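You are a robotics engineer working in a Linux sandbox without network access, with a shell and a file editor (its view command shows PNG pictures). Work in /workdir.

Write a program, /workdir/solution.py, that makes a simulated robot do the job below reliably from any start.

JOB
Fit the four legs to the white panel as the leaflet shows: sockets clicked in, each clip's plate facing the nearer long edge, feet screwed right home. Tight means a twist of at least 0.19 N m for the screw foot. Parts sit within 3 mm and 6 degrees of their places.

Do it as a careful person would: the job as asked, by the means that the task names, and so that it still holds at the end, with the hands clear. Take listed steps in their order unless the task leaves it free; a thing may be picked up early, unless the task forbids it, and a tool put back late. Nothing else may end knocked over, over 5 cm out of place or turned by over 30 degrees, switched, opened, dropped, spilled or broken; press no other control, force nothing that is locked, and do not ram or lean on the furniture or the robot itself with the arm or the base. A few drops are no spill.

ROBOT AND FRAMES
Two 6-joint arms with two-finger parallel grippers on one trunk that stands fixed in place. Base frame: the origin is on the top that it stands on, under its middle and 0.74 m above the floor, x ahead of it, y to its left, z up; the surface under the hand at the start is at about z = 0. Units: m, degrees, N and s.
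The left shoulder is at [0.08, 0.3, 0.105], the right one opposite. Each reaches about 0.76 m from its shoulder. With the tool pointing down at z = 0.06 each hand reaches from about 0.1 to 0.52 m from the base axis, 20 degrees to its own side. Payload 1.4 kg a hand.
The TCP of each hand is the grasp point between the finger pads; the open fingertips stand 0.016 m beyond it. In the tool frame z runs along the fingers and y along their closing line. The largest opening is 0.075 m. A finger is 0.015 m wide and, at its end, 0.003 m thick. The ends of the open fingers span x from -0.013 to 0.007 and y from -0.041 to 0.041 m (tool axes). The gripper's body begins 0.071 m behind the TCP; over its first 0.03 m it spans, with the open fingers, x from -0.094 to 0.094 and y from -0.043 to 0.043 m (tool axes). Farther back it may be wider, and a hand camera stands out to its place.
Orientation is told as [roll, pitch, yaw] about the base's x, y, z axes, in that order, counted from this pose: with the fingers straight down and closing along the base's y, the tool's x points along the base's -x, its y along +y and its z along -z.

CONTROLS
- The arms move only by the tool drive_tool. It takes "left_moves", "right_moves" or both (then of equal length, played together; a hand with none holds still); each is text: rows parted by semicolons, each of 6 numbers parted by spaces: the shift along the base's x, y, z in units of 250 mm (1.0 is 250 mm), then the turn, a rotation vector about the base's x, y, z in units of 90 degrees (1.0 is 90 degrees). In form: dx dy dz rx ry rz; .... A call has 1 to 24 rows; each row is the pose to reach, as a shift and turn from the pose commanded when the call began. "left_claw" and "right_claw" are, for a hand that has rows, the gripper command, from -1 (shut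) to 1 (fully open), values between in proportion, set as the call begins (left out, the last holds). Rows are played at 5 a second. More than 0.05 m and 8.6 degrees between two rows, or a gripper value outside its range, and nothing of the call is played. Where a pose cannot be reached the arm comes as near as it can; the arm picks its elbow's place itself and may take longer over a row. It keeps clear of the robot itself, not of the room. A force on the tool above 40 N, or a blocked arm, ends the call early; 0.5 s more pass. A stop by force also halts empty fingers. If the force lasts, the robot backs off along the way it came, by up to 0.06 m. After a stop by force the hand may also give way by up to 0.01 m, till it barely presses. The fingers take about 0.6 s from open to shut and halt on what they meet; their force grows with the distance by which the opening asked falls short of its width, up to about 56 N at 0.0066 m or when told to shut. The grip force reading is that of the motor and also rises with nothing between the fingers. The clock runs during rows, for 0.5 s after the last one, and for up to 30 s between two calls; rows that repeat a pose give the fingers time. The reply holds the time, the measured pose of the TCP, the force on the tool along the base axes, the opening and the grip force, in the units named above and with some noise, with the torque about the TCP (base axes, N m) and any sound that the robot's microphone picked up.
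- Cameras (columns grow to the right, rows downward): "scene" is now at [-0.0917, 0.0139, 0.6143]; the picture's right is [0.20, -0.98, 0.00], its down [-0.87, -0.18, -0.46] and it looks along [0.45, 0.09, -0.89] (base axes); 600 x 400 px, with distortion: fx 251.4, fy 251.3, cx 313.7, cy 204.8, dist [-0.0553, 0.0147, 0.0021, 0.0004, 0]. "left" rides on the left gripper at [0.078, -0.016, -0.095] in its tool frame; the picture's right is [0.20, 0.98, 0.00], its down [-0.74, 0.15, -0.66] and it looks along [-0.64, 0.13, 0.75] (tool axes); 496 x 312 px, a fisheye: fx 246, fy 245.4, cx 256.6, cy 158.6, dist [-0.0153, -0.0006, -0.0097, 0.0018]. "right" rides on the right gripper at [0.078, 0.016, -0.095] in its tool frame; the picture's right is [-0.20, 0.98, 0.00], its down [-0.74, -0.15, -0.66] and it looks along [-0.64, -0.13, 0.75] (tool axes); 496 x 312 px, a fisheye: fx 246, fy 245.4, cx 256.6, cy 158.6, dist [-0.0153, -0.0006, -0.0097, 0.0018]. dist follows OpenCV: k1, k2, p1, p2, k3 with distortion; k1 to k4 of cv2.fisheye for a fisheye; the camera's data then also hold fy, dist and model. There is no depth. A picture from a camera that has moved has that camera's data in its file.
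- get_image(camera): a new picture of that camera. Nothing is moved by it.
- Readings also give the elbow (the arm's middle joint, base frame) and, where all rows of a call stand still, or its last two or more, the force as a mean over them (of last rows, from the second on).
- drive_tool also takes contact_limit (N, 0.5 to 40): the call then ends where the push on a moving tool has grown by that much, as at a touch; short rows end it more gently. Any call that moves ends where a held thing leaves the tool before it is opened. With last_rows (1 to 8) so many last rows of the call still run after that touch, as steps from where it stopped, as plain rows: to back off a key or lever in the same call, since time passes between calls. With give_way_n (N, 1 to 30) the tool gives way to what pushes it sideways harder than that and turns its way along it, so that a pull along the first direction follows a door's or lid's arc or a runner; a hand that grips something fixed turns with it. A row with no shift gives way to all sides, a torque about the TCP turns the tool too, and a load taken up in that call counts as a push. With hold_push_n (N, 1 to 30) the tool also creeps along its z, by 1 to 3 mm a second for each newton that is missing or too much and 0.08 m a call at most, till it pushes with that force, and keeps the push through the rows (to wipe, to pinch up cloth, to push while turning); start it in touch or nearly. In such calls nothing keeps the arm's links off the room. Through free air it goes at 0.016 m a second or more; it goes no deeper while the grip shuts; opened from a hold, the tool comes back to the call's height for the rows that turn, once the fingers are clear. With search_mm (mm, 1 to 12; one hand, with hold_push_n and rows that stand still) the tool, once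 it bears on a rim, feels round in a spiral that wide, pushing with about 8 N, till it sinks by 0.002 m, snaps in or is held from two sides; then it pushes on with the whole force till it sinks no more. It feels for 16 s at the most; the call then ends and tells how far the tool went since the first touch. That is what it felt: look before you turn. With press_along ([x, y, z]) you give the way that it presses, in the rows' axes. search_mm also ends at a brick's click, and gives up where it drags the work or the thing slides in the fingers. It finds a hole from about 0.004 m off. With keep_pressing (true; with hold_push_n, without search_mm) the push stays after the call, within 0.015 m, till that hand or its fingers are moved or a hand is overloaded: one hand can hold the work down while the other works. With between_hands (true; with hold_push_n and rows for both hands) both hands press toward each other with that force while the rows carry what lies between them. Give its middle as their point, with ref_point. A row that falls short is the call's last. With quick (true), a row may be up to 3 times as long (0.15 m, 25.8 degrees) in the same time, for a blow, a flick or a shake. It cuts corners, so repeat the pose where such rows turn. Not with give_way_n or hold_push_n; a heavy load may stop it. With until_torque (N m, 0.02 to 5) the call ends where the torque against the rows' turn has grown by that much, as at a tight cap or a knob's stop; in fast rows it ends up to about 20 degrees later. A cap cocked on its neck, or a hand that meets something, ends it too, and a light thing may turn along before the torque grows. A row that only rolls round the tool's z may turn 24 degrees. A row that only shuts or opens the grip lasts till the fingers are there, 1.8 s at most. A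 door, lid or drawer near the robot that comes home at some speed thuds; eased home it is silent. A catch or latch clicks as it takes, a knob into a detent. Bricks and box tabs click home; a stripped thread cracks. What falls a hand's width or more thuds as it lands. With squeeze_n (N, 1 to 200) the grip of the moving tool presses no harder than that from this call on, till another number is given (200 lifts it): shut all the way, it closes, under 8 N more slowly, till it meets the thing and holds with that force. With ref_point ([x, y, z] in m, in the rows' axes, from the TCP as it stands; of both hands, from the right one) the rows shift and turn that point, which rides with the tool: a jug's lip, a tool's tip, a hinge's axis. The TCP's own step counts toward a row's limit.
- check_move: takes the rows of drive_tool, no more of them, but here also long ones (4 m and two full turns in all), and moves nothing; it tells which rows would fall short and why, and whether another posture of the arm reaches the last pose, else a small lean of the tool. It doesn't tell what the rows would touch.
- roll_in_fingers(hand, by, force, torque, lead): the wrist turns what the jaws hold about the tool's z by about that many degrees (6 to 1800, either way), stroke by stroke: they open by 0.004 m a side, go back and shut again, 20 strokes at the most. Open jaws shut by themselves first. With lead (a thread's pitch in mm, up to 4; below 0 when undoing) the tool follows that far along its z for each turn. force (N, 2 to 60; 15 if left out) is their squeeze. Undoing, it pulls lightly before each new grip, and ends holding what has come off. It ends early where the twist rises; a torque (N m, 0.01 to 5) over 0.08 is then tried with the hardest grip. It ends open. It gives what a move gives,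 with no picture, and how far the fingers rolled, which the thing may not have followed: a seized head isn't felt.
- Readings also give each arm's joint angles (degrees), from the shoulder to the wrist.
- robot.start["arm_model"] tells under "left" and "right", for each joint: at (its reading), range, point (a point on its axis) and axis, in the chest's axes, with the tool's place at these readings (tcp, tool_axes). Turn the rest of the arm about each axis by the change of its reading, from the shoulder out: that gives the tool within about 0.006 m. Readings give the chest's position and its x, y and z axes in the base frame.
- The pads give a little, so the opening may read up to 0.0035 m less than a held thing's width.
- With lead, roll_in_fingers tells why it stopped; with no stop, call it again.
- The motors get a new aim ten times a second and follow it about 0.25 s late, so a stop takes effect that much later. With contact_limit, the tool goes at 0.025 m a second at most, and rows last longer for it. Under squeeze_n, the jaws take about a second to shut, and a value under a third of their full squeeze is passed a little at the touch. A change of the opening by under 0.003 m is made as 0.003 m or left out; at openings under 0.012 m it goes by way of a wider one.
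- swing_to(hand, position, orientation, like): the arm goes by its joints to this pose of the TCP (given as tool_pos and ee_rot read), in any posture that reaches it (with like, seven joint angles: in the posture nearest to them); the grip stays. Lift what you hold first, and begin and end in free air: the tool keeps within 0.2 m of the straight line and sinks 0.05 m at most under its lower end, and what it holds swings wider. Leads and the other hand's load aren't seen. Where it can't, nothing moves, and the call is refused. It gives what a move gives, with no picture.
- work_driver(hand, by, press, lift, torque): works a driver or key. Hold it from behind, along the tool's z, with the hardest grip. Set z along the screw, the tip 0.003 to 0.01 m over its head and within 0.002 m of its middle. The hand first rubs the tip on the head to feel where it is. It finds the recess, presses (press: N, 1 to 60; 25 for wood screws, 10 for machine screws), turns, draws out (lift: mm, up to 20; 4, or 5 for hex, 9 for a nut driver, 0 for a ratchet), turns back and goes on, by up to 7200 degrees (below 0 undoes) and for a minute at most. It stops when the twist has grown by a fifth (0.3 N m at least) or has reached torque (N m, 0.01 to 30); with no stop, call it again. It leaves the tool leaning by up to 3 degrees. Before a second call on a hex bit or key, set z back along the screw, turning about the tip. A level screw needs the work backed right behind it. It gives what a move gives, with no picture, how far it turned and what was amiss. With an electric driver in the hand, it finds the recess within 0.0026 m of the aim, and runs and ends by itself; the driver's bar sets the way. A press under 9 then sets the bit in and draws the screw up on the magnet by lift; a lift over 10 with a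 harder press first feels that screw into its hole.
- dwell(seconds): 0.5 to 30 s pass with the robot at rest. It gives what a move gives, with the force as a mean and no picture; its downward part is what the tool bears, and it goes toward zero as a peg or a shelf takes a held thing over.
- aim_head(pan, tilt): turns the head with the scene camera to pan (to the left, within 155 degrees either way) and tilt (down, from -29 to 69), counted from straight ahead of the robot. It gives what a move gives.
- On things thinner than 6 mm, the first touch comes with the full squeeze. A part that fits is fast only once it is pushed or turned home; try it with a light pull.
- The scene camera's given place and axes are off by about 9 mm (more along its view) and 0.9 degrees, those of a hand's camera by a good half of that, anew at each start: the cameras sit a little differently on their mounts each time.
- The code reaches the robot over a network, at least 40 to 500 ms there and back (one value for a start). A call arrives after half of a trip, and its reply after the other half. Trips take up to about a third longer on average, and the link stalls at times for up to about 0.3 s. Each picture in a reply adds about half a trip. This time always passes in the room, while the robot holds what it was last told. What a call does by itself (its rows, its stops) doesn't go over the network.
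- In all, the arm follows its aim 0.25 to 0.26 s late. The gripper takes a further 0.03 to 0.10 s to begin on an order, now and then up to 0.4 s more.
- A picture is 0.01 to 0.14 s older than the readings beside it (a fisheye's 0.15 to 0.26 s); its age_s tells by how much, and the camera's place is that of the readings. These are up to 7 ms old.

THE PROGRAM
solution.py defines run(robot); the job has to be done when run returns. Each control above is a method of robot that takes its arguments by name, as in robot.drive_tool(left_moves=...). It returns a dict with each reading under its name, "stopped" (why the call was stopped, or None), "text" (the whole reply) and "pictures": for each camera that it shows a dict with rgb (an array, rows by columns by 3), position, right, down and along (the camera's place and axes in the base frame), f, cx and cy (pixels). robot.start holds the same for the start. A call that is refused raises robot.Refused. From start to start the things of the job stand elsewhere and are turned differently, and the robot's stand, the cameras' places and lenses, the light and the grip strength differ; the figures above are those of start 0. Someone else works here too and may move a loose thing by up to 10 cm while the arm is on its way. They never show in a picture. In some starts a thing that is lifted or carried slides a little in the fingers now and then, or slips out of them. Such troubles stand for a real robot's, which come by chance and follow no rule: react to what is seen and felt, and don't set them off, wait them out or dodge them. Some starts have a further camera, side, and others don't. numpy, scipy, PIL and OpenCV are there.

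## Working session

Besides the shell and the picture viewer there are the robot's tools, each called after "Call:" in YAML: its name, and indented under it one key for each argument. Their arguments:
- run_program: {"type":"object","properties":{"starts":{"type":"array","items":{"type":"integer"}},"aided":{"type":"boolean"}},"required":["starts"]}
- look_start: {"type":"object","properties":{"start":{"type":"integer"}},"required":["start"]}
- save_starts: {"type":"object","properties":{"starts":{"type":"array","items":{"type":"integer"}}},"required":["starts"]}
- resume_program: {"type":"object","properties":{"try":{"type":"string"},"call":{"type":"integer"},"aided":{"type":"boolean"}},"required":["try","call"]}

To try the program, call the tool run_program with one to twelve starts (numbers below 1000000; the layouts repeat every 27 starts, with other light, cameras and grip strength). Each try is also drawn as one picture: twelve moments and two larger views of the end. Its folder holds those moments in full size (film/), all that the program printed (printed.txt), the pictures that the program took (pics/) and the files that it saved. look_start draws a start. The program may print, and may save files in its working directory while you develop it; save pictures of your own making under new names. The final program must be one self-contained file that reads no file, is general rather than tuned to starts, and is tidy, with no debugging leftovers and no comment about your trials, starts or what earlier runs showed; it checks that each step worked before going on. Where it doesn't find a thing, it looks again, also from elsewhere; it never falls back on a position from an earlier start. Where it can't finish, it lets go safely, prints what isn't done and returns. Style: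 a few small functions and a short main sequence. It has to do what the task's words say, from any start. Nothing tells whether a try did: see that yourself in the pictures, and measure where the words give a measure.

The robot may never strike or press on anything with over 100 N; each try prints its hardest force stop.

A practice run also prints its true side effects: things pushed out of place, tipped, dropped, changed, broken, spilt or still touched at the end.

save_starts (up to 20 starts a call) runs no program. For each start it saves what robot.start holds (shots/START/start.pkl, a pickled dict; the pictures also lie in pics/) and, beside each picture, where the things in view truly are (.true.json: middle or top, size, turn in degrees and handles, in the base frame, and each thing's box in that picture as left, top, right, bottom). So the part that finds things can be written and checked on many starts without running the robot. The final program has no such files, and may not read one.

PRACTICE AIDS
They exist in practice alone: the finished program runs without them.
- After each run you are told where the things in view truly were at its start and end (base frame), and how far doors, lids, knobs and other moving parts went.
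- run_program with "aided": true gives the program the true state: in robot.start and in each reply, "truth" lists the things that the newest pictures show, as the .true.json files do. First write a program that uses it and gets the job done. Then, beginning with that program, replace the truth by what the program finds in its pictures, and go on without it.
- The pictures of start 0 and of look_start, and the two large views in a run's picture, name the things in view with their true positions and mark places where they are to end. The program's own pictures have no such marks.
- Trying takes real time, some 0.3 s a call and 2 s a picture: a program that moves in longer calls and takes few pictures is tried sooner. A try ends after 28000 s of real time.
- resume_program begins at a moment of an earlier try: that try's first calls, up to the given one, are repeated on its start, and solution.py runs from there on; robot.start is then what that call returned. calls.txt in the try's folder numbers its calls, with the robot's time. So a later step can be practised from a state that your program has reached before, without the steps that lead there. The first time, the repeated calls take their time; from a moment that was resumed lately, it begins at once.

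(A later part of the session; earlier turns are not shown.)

View /workdir/v/a.png

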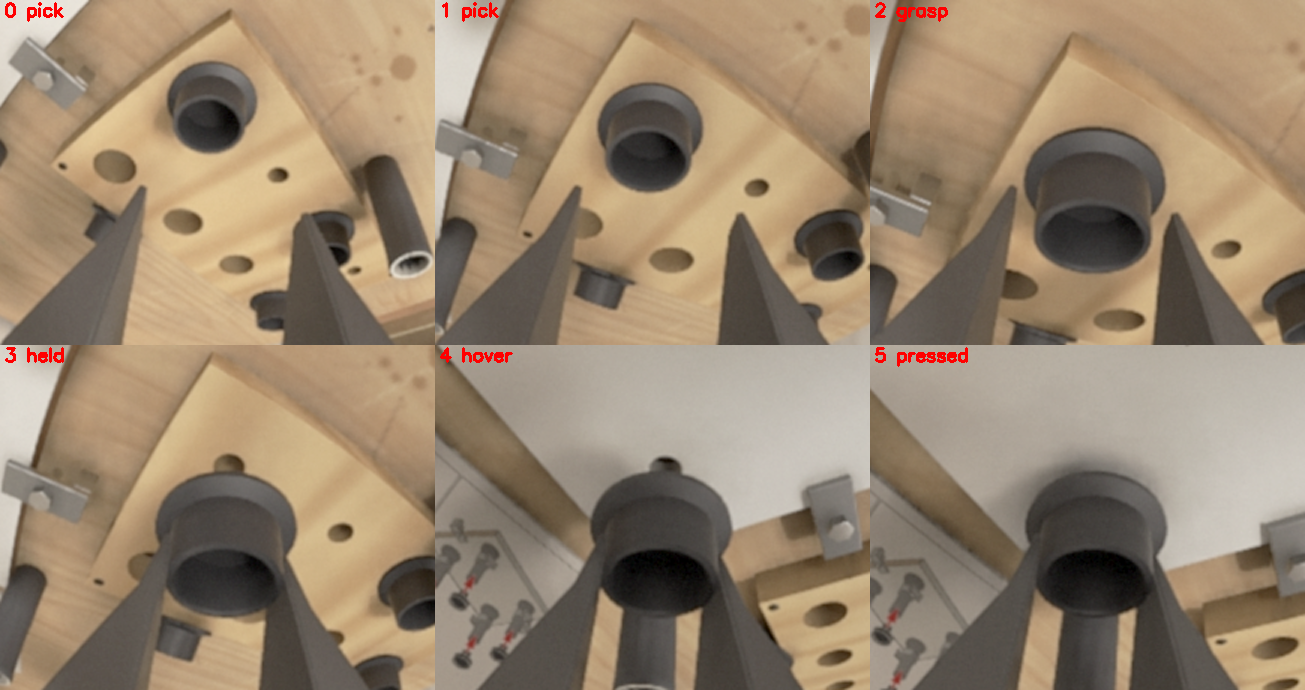

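```bash
cd /workdir && ls && wc -l src/*.py && cat src/a_geom.py src/b_view.py src/c_arm.py
```

```text
an1.py
bot0.py
cal1.py
cal2.py
cal3.py
cal4.py
cal_0.pkl
cal_26.pkl
cal_8.pkl
ed.py
exp1.py
exp2.py
exp3.py
geo1.py
kin0.py
lib0.py
mk.sh
mock.py
off.py
old
pics
runs
sh.py
shots
solution.py
src
start0
t1.py
t2.py
t3.py
t4.py
t5.py
t6.py
t7.py
t8.py
t9.py
tip1.py
tools.py
v
x1.py
x2.py
x3.py
x4.py
x5.py
x6.py
  110 src/a_geom.py
   67 src/b_view.py
  130 src/c_arm.py
   87 src/d_room.py
  153 src/e_cal.py
  133 src/f_parts.py
   71 src/g_grasp.py
    9 src/z_debug.py
  760 total
"""Fits four legs (socket, tube, plinth clip and screw foot) to the white panel."""
import cv2
import numpy as np
from scipy import ndimage
from scipy.spatial.transform import Rotation


class Failed(Exception):
    """A step that could not be done."""


# ---------------------------------------------------------------- poses (4 x 4, metres and degrees)

def shift(x=0., y=0., z=0.):
    """The pose that shifts; arrays give a stack of poses."""
    pose = np.tile(np.eye(4), np.broadcast(x, y, z).shape + (1, 1))
    pose[..., 0, 3], pose[..., 1, 3], pose[..., 2, 3] = x, y, z
    return pose


def turn(x=0., y=0., z=0.):
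    """The pose that turns by a rotation vector; arrays give a stack of poses."""
    vector = np.stack(np.broadcast_arrays(x, y, z), -1)
    pose = np.tile(np.eye(4), vector.shape[:-1] + (1, 1))
    matrices = Rotation.from_rotvec(vector.reshape(-1, 3), degrees=True).as_matrix()
    pose[..., :3, :3] = matrices.reshape(vector.shape[:-1] + (3, 3))
    return pose


def place(pose):
    return pose[..., :3, 3]


def apply(pose, points):
    return np.asarray(points) @ pose[..., :3, :3].swapaxes(-1, -2) + pose[..., None, :3, 3]


def turn_between(a, b):
    """The rotation vector, in the base's axes, that leads from pose a to pose b."""
    return Rotation.from_matrix(b[..., :3, :3] @ a[..., :3, :3].swapaxes(-1, -2)).as_rotvec(degrees=True)


def norm(vectors):
    return np.linalg.norm(vectors, axis=-1)


def circle(radius, z=0., count=24, start=0, end=360):
    angles = np.radians(np.linspace(start, end, count, endpoint=False))
    return np.stack(np.broadcast_arrays(radius * np.cos(angles), radius * np.sin(angles), z), -1)


def lattice(*axes):
    return np.stack(np.meshgrid(*axes, indexing='ij'), -1).reshape(-1, len(axes))


def solve(residuals, x, rounds=4):
    """Gauss-Newton that discounts outliers. Unknowns and residuals are in units of their expected size."""
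    for _ in range(rounds):
        r = residuals(x)
        slopes = np.array([(residuals(x + step) - r) / 1e-3 for step in 1e-3 * np.eye(len(x))])
        weighted = slopes / (1 + (r / 2) ** 2)
        x = x - np.linalg.solve(weighted @ slopes.T + np.eye(len(x)), weighted @ r + x)
    return x


inv = np.linalg.inv

# ---------------------------------------------------------------- the arms' geometry

FINGERS_DOWN = turn(y=180)
SHOULDERS = {'left': np.array([0.06, 0.3, 0.105]), 'right': np.array([0.06, -0.3, 0.105])}
JOINT_RANGE = np.array([[-146, -88, 2, -88, -88, -118], [146, 118, 175, 88, 88, 118]])
LINKS = [shift(x=0.02), shift(z=0.264), shift(-0.06, 0, 0.245), shift(z=0.074), shift(), shift(0.044, 0, 0.1663)]


def link_poses(side, joints):
    """The poses at the ends of the six links; the last is the tool's."""
    pose, poses = shift(*SHOULDERS[side]), []
    for angle, axis, link in zip(np.moveaxis(joints, -1, 0), 'zyyyxz', LINKS):
        pose = pose @ turn(**{axis: angle}) @ link
        poses.append(pose)
    return poses


def tool_at(side, joints):
    return link_poses(side, joints)[-1]


def joints_for(side, tool):
    """The joint angles for a pose of the tool, or nan where the arm is too short."""
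    x, y, z = np.moveaxis(place(tool @ inv(LINKS[-1])) - SHOULDERS[side], -1, 0)
    swing = np.degrees(np.arctan2(y, x))
    wrist = (turn(z=-swing) @ tool)[..., :3, :3]
    pitch = np.arctan2(wrist[..., 0, 2], wrist[..., 2, 2]) % (2 * np.pi)
    x, z = np.hypot(x, y) - 0.02 - 0.074 * np.sin(pitch), z - 0.074 * np.cos(pitch)
    upper, lower = 0.264, np.hypot(0.06, 0.245)
    cosine = (x * x + z * z - upper ** 2 - lower ** 2) / (2 * upper * lower)
    bend = np.arccos(np.where(abs(cosine) <= 1, cosine, np.nan))
    shoulder = np.arctan2(x, z) - np.arctan2(lower * np.sin(bend), upper + lower * np.cos(bend))
    elbow = bend + np.arctan2(0.06, 0.245)
    return np.degrees(np.stack([np.radians(swing), shoulder, elbow, pitch - shoulder - elbow,
                                -np.arcsin(wrist[..., 1, 2].clip(-1, 1)),
                                np.arctan2(wrist[..., 1, 0], wrist[..., 1, 1])], -1))


def joint_room(joints):
    """Degrees left to the nearest end of a joint's range."""
    return np.nan_to_num(np.minimum(joints - JOINT_RANGE[0], JOINT_RANGE[1] - joints).min(-1), nan=-99)


# ---------------------------------------------------------------- pictures

RED, BLUE = 0, 2


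def sample(image, pixels):
    return ndimage.map_coordinates(image, [pixels[..., 1], pixels[..., 0]], order=1, mode='nearest')


def given_pose(picture):
    pose = shift(*picture['position'])
    pose[:3, :3] = np.transpose([picture['right'], picture['down'], picture['along']])
    return pose


class View:
    """A picture with its lens, its pose and a map of the pixels that show the room."""

    def __init__(self, picture, pose):
        self.lens, self.pose = picture, pose
        self.rgb = cv2.GaussianBlur(picture['rgb'].astype(np.float32), (0, 0), 0.7)
        rows, columns = np.indices(self.rgb.shape[:2])
        self.free = np.zeros(rows.shape, np.uint8)
        self.free[3:-3, 3:-3] = 1
        if picture['model'] == 'fisheye':
            self.free[np.hypot(columns - picture['cx'], rows - picture['cy']) > 1.03 * picture['f']] = 0

    def project(self, points, pose=None):
        x, y, z = np.moveaxis(apply(inv(self.pose if pose is None else pose), points), -1, 0)
        k, radius = self.lens['dist'], np.hypot(x, y) + 1e-9
        if self.lens['model'] == 'fisheye':
            angle = np.minimum(np.arctan2(radius, z), 1.4)
            scale = angle * np.polyval([k[3], k[2], k[1], k[0], 1], angle ** 2) / radius
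            x, y = x * scale, y * scale
        else:
            z = np.maximum(z, radius / 5)
            x, y, r2 = x / z, y / z, (radius / z) ** 2
            scale = np.polyval([k[4], k[1], k[0], 1], r2) + 2 * (k[2] * y + k[3] * x)
            x, y = x * scale + k[3] * r2, y * scale + k[2] * r2
        return np.stack([self.lens['cx'] + self.lens['f'] * x, self.lens['cy'] + self.lens['fy'] * y], -1)

    def shows(self, pixels):
        return sample(self.free, pixels) > 0

    def hide(self, points, margin=3):
        """Rules out the pixels of a convex body."""
        hull = cv2.convexHull(np.int32(self.project(points).round()))
        cv2.fillConvexPoly(self.free, hull, 0)
        cv2.polylines(self.free, [hull], True, 0, 2 * margin)

    def edges(self, points, outwards, along, reach, channel):
        """Seeks a rise in brightness across an outline: gives the pixels, their normals and the rise."""
        pixels = self.project(points)
        tangents = self.project(points + 1e-4 * along) - pixels
        normals = tangents[:, ::-1] * [1, -1] / (norm(tangents)[:, None] + 1e-12)
        normals *= np.sign(((self.project(points + 1e-4 * outwards) - pixels) * normals).sum(1))[:, None]
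        steps = np.arange(-reach - 1, reach + 1.1, 0.5)
        profile = sample(self.rgb[..., channel], pixels[:, None] + steps[:, None] * normals[:, None])
        rises = profile[:, 2:] - profile[:, :-2]
        best = rises[:, 1:-1].argmax(1) + 1
        before, peak, after = (rises[np.arange(len(best)), best + k] for k in (-1, 0, 1))
        offsets = steps[best + 1] + 0.25 * np.clip((before - after) / (before - 2 * peak + after - 1e-6), -2, 2)
        found = pixels + offsets[:, None] * normals
        sure = self.shows(pixels) & self.shows(found) & (peak >= np.maximum(before, after))
        return found, normals, peak * sure


# ---------------------------------------------------------------- the arms

OPEN = 0.075
FINGER = [(0.016, -0.001, 0.003), (0, -0.015, 0.005), (-0.02, -0.035, 0.011), (-0.04, -0.06, 0.018),
          (-0.055, -0.095, 0.026), (-0.085, -0.095, 0.028)]  # cross sections: z, back edge, thickness
FRICTION = np.array([0.2, 0.35, 0.5, 0.3, 0.3, 0.3])  # how far each joint trails its aim
BACKLASH = np.array([0.14, 0.01, 0.01, 0.02, 0.05, 0.05])  # play that the readings do not show


def box(xs, ys, zs):
    return lattice(xs, ys, zs)


def hand_blocks(width):
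    """The fingers and their slide as convex blocks in the tool's frame."""
    blocks = [box([-0.095, 0.007], [-0.045, 0.045], [-0.085, -0.07])]
    for side in (-1, 1):
        cuts = [box([back, 0.007], side * (width / 2 + np.array([0, thick])), [z]) for z, back, thick in FINGER]
        blocks += [np.vstack(pair) for pair in zip(cuts, cuts[1:])]
    return blocks


def gravity_load(joints):
    """The torque that the arm's own weight puts on each joint."""
    shoulder, elbow, wrist = np.moveaxis(np.sin(np.radians(np.cumsum(joints[..., 1:4], -1) - [0, 14, 0])), -1, 0)
    loads = np.cumsum([1.6 * wrist, 5.1 * elbow, 8.4 * shoulder], 0)[::-1]
    return np.stack([0 * wrist, *loads, 0 * wrist, 0 * wrist], -1)


class Arm:
    """One arm. Its poses are true ones: the readings corrected by the calibration."""

    def __init__(self, robot, side):
        self.robot, self.side = robot, side
        self.offsets, self.sag, self.play = np.zeros((3, 6))
        self.base = self.mount = np.eye(4)
        self.joints = self.aim = None
        self.read(robot.start, anew=True)

    def read(self, reply, anew=False):
        """Takes in a reply; anew tells that the robot has changed the aim by itself."""
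        reading = shift(*reply[self.side + '_tool_pos'])
        reading[:3, :3] = Rotation.from_euler('xyz', reply[self.side + '_ee_rot'], degrees=True).as_matrix()
        joints = joints_for(self.side, reading @ FINGERS_DOWN)
        if self.joints is not None:
            self.play = np.clip(self.play + joints - self.joints, -BACKLASH, BACKLASH)
        self.joints, self.reply = joints, reply
        self.aim = joints if anew or reply['stopped'] else self.aim
        self.width = reply[self.side + '_grip_width']
        self.force = np.array(reply[self.side + '_wrist_force'])
        return reply

    def links(self, joints):
        return [self.base @ link for link in link_poses(self.side, joints + self.offsets + self.sag * gravity_load(joints))]

    def true_tool(self, joints):
        return self.links(joints)[-1]

    @property
    def tool(self):
        return self.true_tool(self.joints - self.play)

    def readings_for(self, tool):
        joints = joints_for(self.side, inv(self.base) @ tool) - self.offsets
        return joints - self.sag * gravity_load(joints - self.sag * gravity_load(joints))

    def drive(self, aims, width=None, **options):
        """One call through the given joint aims."""
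        start, poses = tool_at(self.side, self.aim), tool_at(self.side, np.array(aims))
        rows = np.hstack([(place(poses) - place(start)) / 0.25, turn_between(start, poses) / 90])
        options[self.side + '_moves'] = '; '.join(' '.join('%.6f' % value for value in row) for row in rows)
        if width is not None:
            options[self.side + '_claw'] = float(np.clip(2 * width / OPEN - 1, -1, 1))
        self.aim = aims[-1]
        return self.read(self.robot.drive_tool(**options))

    def follow(self, path, step=0.04, **options):
        """Goes through a list of joint angles; tells whether it got to the end."""
        corners = np.vstack([self.aim, path])
        fine = np.vstack([np.linspace(a, b, 40) for a, b in zip(corners, corners[1:])])
        poses = tool_at(self.side, fine)
        steps = np.maximum(norm(np.diff(place(poses), axis=0)) / step, norm(turn_between(poses[:-1], poses[1:])) / 7)
        way = np.r_[0, np.cumsum(steps)]
        marks = np.linspace(0, way[-1], int(way[-1]) + 2)[1:]
        aims = np.transpose([np.interp(marks, way, column) for column in fine.T])
        for first in range(0, len(aims), 24):
            if self.drive(aims[first:first + 24], **options)['stopped']:
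                return False
        return True

    def line_to(self, tool):
        """The joint angles along the straight way to a pose."""
        now, parts = self.tool, np.linspace(0, 1, 7)[1:, None]
        poses = turn(*(parts * turn_between(now, tool)).T) @ now
        poses[:, :3, 3] = place(now) + parts * (place(tool) - place(now))
        return self.readings_for(poses)

    def settle(self, tool, within=0.0007, tries=6):
        """Works the joints' friction off until the tool stands at the pose."""
        goal = self.readings_for(tool)
        for _ in range(tries):
            if norm(place(self.tool) - place(tool)) < within and norm(turn_between(self.tool, tool)) < 1:
                break
            error = goal - (self.joints - self.play)
            way = np.sign(error) * (abs(error) > 0.06)
            self.drive([self.aim + way * (abs(error) + np.maximum(0, 0.6 * FRICTION - way * (self.aim - self.joints)))])

    def grip(self, width, squeeze=200):
        self.drive([self.aim], width, squeeze_n=squeeze)

    def look(self):
        """A view from the hand's camera, with the fingers ruled out."""
        self.drive([self.aim])
        picture = self.robot.get_image(camera=self.side)['pictures'][self.side]
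        view = View(picture, None)
        view.joints = self.joints - self.play
        view.on_tool = inv(tool_at(self.side, self.joints)) @ given_pose(picture)
        view.width = self.width
        return self.locate(view)

    def camera_pose(self, view):
        return self.true_tool(view.joints) @ view.on_tool @ self.mount

    def locate(self, view, margin=3):
        view.pose, view.tool = self.camera_pose(view), self.true_tool(view.joints)
        for block in hand_blocks(view.width):
            view.hide(apply(view.tool, block), margin)
        return view
```

```bash
cd /workdir && cat src/d_room.py src/e_cal.py
```

```text
# ---------------------------------------------------------------- keeping clear of things

def block(x, y, top, half_x=0., half_y=0., radius=0., yaw=0.):
    """An obstacle: an upright box with rounded corners that stands on the table."""
    return [x, y, top, half_x, half_y, radius, np.radians(yaw)]


def gaps(points, blocks):
    """The distance from each point to the nearest obstacle; below 0 inside."""
    x, y, z = np.moveaxis(np.asarray(points, np.float32), -1, 0)
    nearest = z
    for x0, y0, top, half_x, half_y, radius, yaw in np.array(blocks, np.float32):
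        a = abs((x - x0) * np.cos(yaw) + (y - y0) * np.sin(yaw)) - half_x
        b = abs((y - y0) * np.cos(yaw) - (x - x0) * np.sin(yaw)) - half_y
        aside, above = np.sqrt(a.clip(0) ** 2 + b.clip(0) ** 2) - radius, z - top
        nearest = np.minimum(nearest, np.sqrt(aside.clip(0) ** 2 + above.clip(0) ** 2)
                             + np.maximum(aside, above).clip(None, 0))
    return nearest


def balls(start, end, radius, count):
    return np.c_[np.linspace(start, end, count), np.full(count, radius)]


def finger_balls(width):
    """The fingers as balls (x, y, z, radius) in the tool's frame."""
    rows = []
    for side in (-1, 1):
        for z, back, thick in FINGER[:5]:
            y, count = side * (width + thick) / 2, 2 + int((0.007 - back) / 0.02)
            rows.append(balls([0.007 - thick / 2, y, z], [back + thick / 2, y, z], thick / 2, count))
    return np.vstack(rows)


def body_balls(side):
    """The rest of the hand, with its camera."""
    camera = [0.08, -0.016 * np.sign(SHOULDERS[side][1]), -0.1]
    return np.vstack([balls([x, -0.032, -0.084], [x, 0.032, -0.084], 0.014, 4) for x in (-0.005, -0.03, -0.058, -0.083)]
                     + [balls([-0.044, 0, -0.11], [-0.044, 0, -0.2], 0.036, 4),
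                        balls([0.01, 0, -0.107], camera, 0.01, 4), balls(camera, camera, 0.022, 1)])


ARM_BALLS = {1: balls([0, 0, -0.1], [0, 0, 0], 0.05, 2), 2: balls([0, 0, -0.2], [0, 0, 0], 0.04, 5),
             3: balls([0, 0, 0], [-0.06, 0, 0], 0.038, 3)}  # by link
STANDS = [block(0, 0, 0.7, radius=0.045)] + [block(x, y, top, *size) for x, y, _ in SHOULDERS.values()
                                             for top, size in ((0.14, (0.015, 0.01, 0.035)), (0.02, (0.036, 0.1)))]


def ball_gaps(poses, shape, blocks):
    return (gaps(apply(poses, shape[:, :3]), blocks) - shape[:, 3]).min(-1)


def clearance(arm, joints, blocks, width=OPEN, load=None):
    """How far the arm, and the balls of its load, stay from the obstacles."""
    links = arm.links(joints)
    shape = np.vstack([finger_balls(width), body_balls(arm.side)] + ([] if load is None else [load]))
    return np.min([ball_gaps(links[-1], shape, blocks + STANDS)]
                  + [ball_gaps(links[k], link, blocks + STANDS[:1]) for k, link in ARM_BALLS.items()], 0)


def plan_way(arm, goal, blocks, load=None):
    """Joint angles that lead to the goal through free air, by up to three random points between."""
    start, random = arm.joints, np.random.default_rng(0)
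    parts = np.linspace(0, 1, 17)[:, None]
    ends = clearance(arm, np.array([start, goal]), blocks, arm.width, load)
    for vias, count in (0, 1), (1, 150), (2, 300), (2, 600), (3, 600):
        between = np.linspace(start, goal, vias + 2)[1:-1] if vias != 2 else np.array([start, goal])
        lifts = random.normal([0, -8, 15, -25, 0, 0], [10, 12, 15, 15, 12, 12], (count, vias, 6))
        between = np.clip(between + lifts * random.uniform(0.3, 1.5, (count, vias, 1)), *(JOINT_RANGE + [[4], [-4]]))
        ways = np.concatenate([np.tile(start, (count, 1, 1)), between, np.tile(goal, (count, 1, 1))], 1)
        ways = ways[np.argsort((abs(np.diff(ways, axis=1)) @ [2, 2, 2, 1, 1, 0.5]).sum(1))]
        for group in np.array_split(ways, count // 25 + 1):
            steps = (group[:, :-1, None] * (1 - parts) + group[:, 1:, None] * parts).reshape(len(group), -1, 6)
            tips = place(tool_at(arm.side, steps))
            wanted = np.min([np.full(tips.shape[:2], 0.025), ends[0] - 0.002 + 0.2 * norm(tips - tips[:, :1]),
                             ends[1] - 0.002 + 0.2 * norm(tips - tips[:, -1:])], 0)
            free = (clearance(arm, steps, blocks, arm.width, load) >= wanted).all(1)
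            if free.any():
                return group[free.argmax(), 1:]
    raise Failed('no free way for the %s arm' % arm.side)


def travel(arm, goal, blocks, load=None):
    if not arm.follow(plan_way(arm, goal, blocks, load)):
        raise Failed('the %s arm was stopped on its way: %s' % (arm.side, arm.reply['stopped']))


# ---------------------------------------------------------------- the panel, and calibration on it

PANEL_TOP, PANEL_HALF = 0.018, (0.12, 0.15)
HOLES = np.array([[0.07, -0.1, 0], [0.07, 0.1, 0], [-0.07, -0.1, 0], [-0.07, 0.1, 0]])
HOLE_RADIUS = 0.0073
CELL = 0.004
MAP = lattice(np.arange(-0.12, 0.72, CELL), np.arange(-0.68, 0.96, CELL)).reshape(210, -1, 2)


def map_points(z):
    return np.dstack([MAP, np.full(MAP.shape[:2], z)]).reshape(-1, 3)


def from_above(view, z):
    """The view's colours on a level map at height z, and the cells that it shows."""
    pixels = view.project(map_points(z)).reshape(MAP.shape).astype(np.float32)
    return cv2.remap(view.rgb, pixels, None, cv2.INTER_LINEAR), view.shows(pixels)


def head_view(robot, pan, tilt):
    robot.aim_head(pan=pan, tilt=tilt)
    picture = robot.get_image(camera='scene')['pictures']['scene']
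    return View(picture, given_pose(picture))


def find_panel(view):
    """The rough pose of the white oblong with wood around it, or None."""
    rgb, seen = from_above(view, PANEL_TOP)
    blue = rgb[..., BLUE] / (rgb[..., RED] + 1)
    wood = np.median(blue[seen & (MAP[..., 0] > 0) & (MAP[..., 0] < 0.45) & (abs(MAP[..., 1]) < 0.5)])
    white = np.float32(seen & (blue > 1.35 * wood) & (rgb[..., RED] > 0.6 * np.median(rgb[seen][:, RED])))
    cells = np.c_[lattice(*[np.arange(-50, 51) * CELL] * 2), np.zeros(101 ** 2)]
    fits = []
    for yaw in range(-20, 21, 2):
        beyond = (abs(apply(turn(z=-yaw), cells)[:, :2]) - PANEL_HALF).max(1).reshape(101, 101)
        inside, around = (beyond < 0) & (beyond > -0.03), (beyond > 0) & (beyond < 0.025)
        score = cv2.filter2D(white, -1, inside / inside.sum() - around / around.sum(), borderType=cv2.BORDER_CONSTANT)
        fits.append((score.max(), yaw, *MAP.reshape(-1, 2)[score.argmax()]))
    score, yaw, x, y = max(fits)
    return shift(x, y, PANEL_TOP) @ turn(z=yaw) if score > 0.5 else None


def panel_outline(panel, eye):
    """Points on the holes' rims and the panel's edges, with the ways to the white side and along them."""
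    rim = circle(1, count=16)
    points, inwards = [hole + HOLE_RADIUS * rim for hole in HOLES], [rim] * 4
    for axis, sign in (0, 1), (0, -1), (1, 1), (1, -1):
        out, along = sign * np.eye(3)[axis], np.eye(3)[1 - axis]
        steps = np.linspace(0.03, PANEL_HALF[1 - axis] - 0.01, 10)
        if axis == 1 or (place(inv(panel) @ eye) - PANEL_HALF[axis] * out) @ out < 0:  # the long sides are white too
            points.append(PANEL_HALF[axis] * out + np.r_[steps, -steps][:, None] * along)
            inwards.append(np.tile(-out, (20, 1)))
    return np.vstack(points), np.vstack(inwards), np.cross(np.vstack(inwards), [0, 0, 1])


def panel_edges(view, panel, reach):
    """Measures the panel's outline: points in its frame, the pixels where they show and the normals there."""
    points, inwards, along = panel_outline(panel, view.pose)
    rotation = panel[:3, :3].T
    found, normals, rise = view.edges(apply(panel, points), inwards @ rotation, along @ rotation, reach, BLUE)
    return points[rise > 8], found[rise > 8], normals[rise > 8]


def panel_holes(view, panel, reach):
    """As panel_edges, for the holes' middles alone, which can be told from much farther off."""
    blue = view.rgb[..., BLUE]
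    around = cv2.morphologyEx(blue, cv2.MORPH_CLOSE, cv2.getStructuringElement(cv2.MORPH_ELLIPSE, (29, 29)))
    _, labels, stats, middles = cv2.connectedComponentsWithStats(np.uint8(blue < 0.72 * around))
    spots = [np.full(2, -999.)]
    for k, (_, _, width, height, area) in enumerate(stats):
        if 12 < area < 600 and area > 0.55 * width * height:
            ring = sample(blue, middles[k] + circle(max(width, height) / 2 + 4)[:, :2])
            if ring.std() < 0.08 * ring.mean() and ring.mean() > np.percentile(blue, 60):
                spots.append(middles[k])
    spots, expected = np.array(spots), view.project(apply(panel, HOLES))
    slides = (spots[:, None] - expected).reshape(-1, 2)
    misses = norm(expected[:, None] + slides[:, None, None] - spots)
    best = np.argmin(misses.min(2).clip(0, 15).sum(1) + 10 * (norm(slides) / reach) ** 2)
    met = misses[best].min(1) < 15
    met &= met.sum() >= 3
    found = spots[misses[best].argmin(1)[met]]
    return np.repeat(HOLES[met], 2, 0), np.repeat(found, 2, 0), np.tile(np.eye(2), (met.sum(), 1))


def fingertips(arm, views):
    """The tips of the open fingers in the tool's frame, and their pixels: what stays dark in all views."""
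    tips = np.array([[0.005, side * (OPEN / 2 + 0.0014), 0.015] for side in (-1, 1)])
    still, pixels = np.percentile([view.rgb[..., RED] for view in views], 70, axis=0).astype(np.float32), []
    for corner in np.int32(views[0].project(tips, views[0].on_tool)) - [45, 30]:
        patch = cv2.resize(still[corner[1]:corner[1] + 80, corner[0]:corner[0] + 90], None, fx=4, fy=4)
        labels = ndimage.label(patch < (np.percentile(patch[-20:], 10) + np.percentile(patch[:160], 60)) / 2)[0]
        rows, columns = np.nonzero(labels == np.bincount(labels[-1])[1:].argmax() + 1)
        pixels.append(corner + np.array([columns[rows < rows.min() + 8].mean(), rows.min() - 0.5]) / 4 - 0.375)
    return tips, np.array(pixels)


def calibration_postures(arm, panel, blocks, lens, count):
    """Postures, as unlike as may be, from which the hand's camera sees all four holes."""
    bearing = np.degrees(np.arctan2(*(place(panel) - SHOULDERS[arm.side])[1::-1]))
    joints = np.random.default_rng(1).uniform([bearing - 50, -50, 30, 30, -40, -100], [bearing + 50, 50, 130, 84, 40, 100],
                                              (30000, 6))
    cameras = tool_at(arm.side, joints) @ lens.on_tool
    pixels = lens.project(apply(panel, HOLES), cameras)
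    roomy = ndimage.distance_transform_edt(lens.free) > 12
    good = sample(np.uint8(roomy), pixels).all(1) & (place(cameras)[:, 2] < 0.3)
    good &= norm(place(cameras) - place(panel)) < 0.42
    joints = joints[good]
    joints = joints[clearance(arm, joints, blocks) > 0.03]
    if len(joints) < count:
        raise Failed('the %s hand has no view of the panel' % arm.side)
    chosen = [np.argmin(norm(joints - arm.joints))]
    while len(chosen) < count:
        chosen.append(norm((joints[:, None] - joints[chosen]) / joints.std(0)).min(1).argmax())
    return sorted(joints[chosen], key=lambda q: q[5])


def calibrate(views, rough):
    """Fits each arm's joint offsets, sag and camera mount to its views of the panel; gives the panel's pose."""
    tips = {arm: fingertips(arm, views[arm]) for arm in views}

    def adopt(x):
        for arm, own in zip(views, x[3:].reshape(-1, 20)):
            arm.offsets = own[:6] * [1.5, 0.7, 1, 2, 2, 3.5]
            arm.sag = np.r_[0, [0.06, 0.1, 0.25] + own[6:9] * [0.07, 0.12, 0.25], 0, 0]
            arm.mount = shift(*own[9:12] * 0.004) @ turn(*own[12:15] * 0.5)
            stand = shift(*SHOULDERS[arm.side])
            arm.base = stand @ shift(*own[15:18] * 0.003) @ turn(*own[18:] * 0.5 - [0, 0.5]) @ inv(stand)
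        return shift(*x[:2] * 0.01) @ rough @ turn(z=x[2] * 2)

    def residuals(x):
        panel = adopt(x)
        misses = [((view.project(apply(panel, points), arm.camera_pose(view)) - found) * normals).sum(1) / noise
                  for arm, view, (points, found, normals) in marks]
        for arm, (points, found) in tips.items():
            view = views[arm][0]
            misses += [(view.project(points, view.on_tool @ arm.mount) - found).ravel() / 2] * 40
        return np.concatenate(misses)

    x = np.zeros(3 + 20 * len(views))
    for measure, reach, noise in (panel_holes, 40, 8), (panel_holes, 15, 2), (panel_edges, 4, 1), (panel_edges, 2, 1):
        panel = adopt(x)
        marks = [(arm, view, measure(view, panel, reach)) for arm in views for view in views[arm]]
        x = solve(residuals, x)
        panel = adopt(x)
        for arm, view, _ in marks:
            view.pose = arm.camera_pose(view)
    misses = abs(residuals(x))
    DEBUG('cal', np.median(misses) * noise, len(misses), place(adopt(x)), x[2] * 2, x[3:].reshape(-1, 20).round(1), misses[-164:-156] * 2)
    if np.median(misses) > 1 or len(misses) < 50 * len(marks):
        raise Failed('the hands\' views of the panel do not agree')
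    return adopt(x)
```

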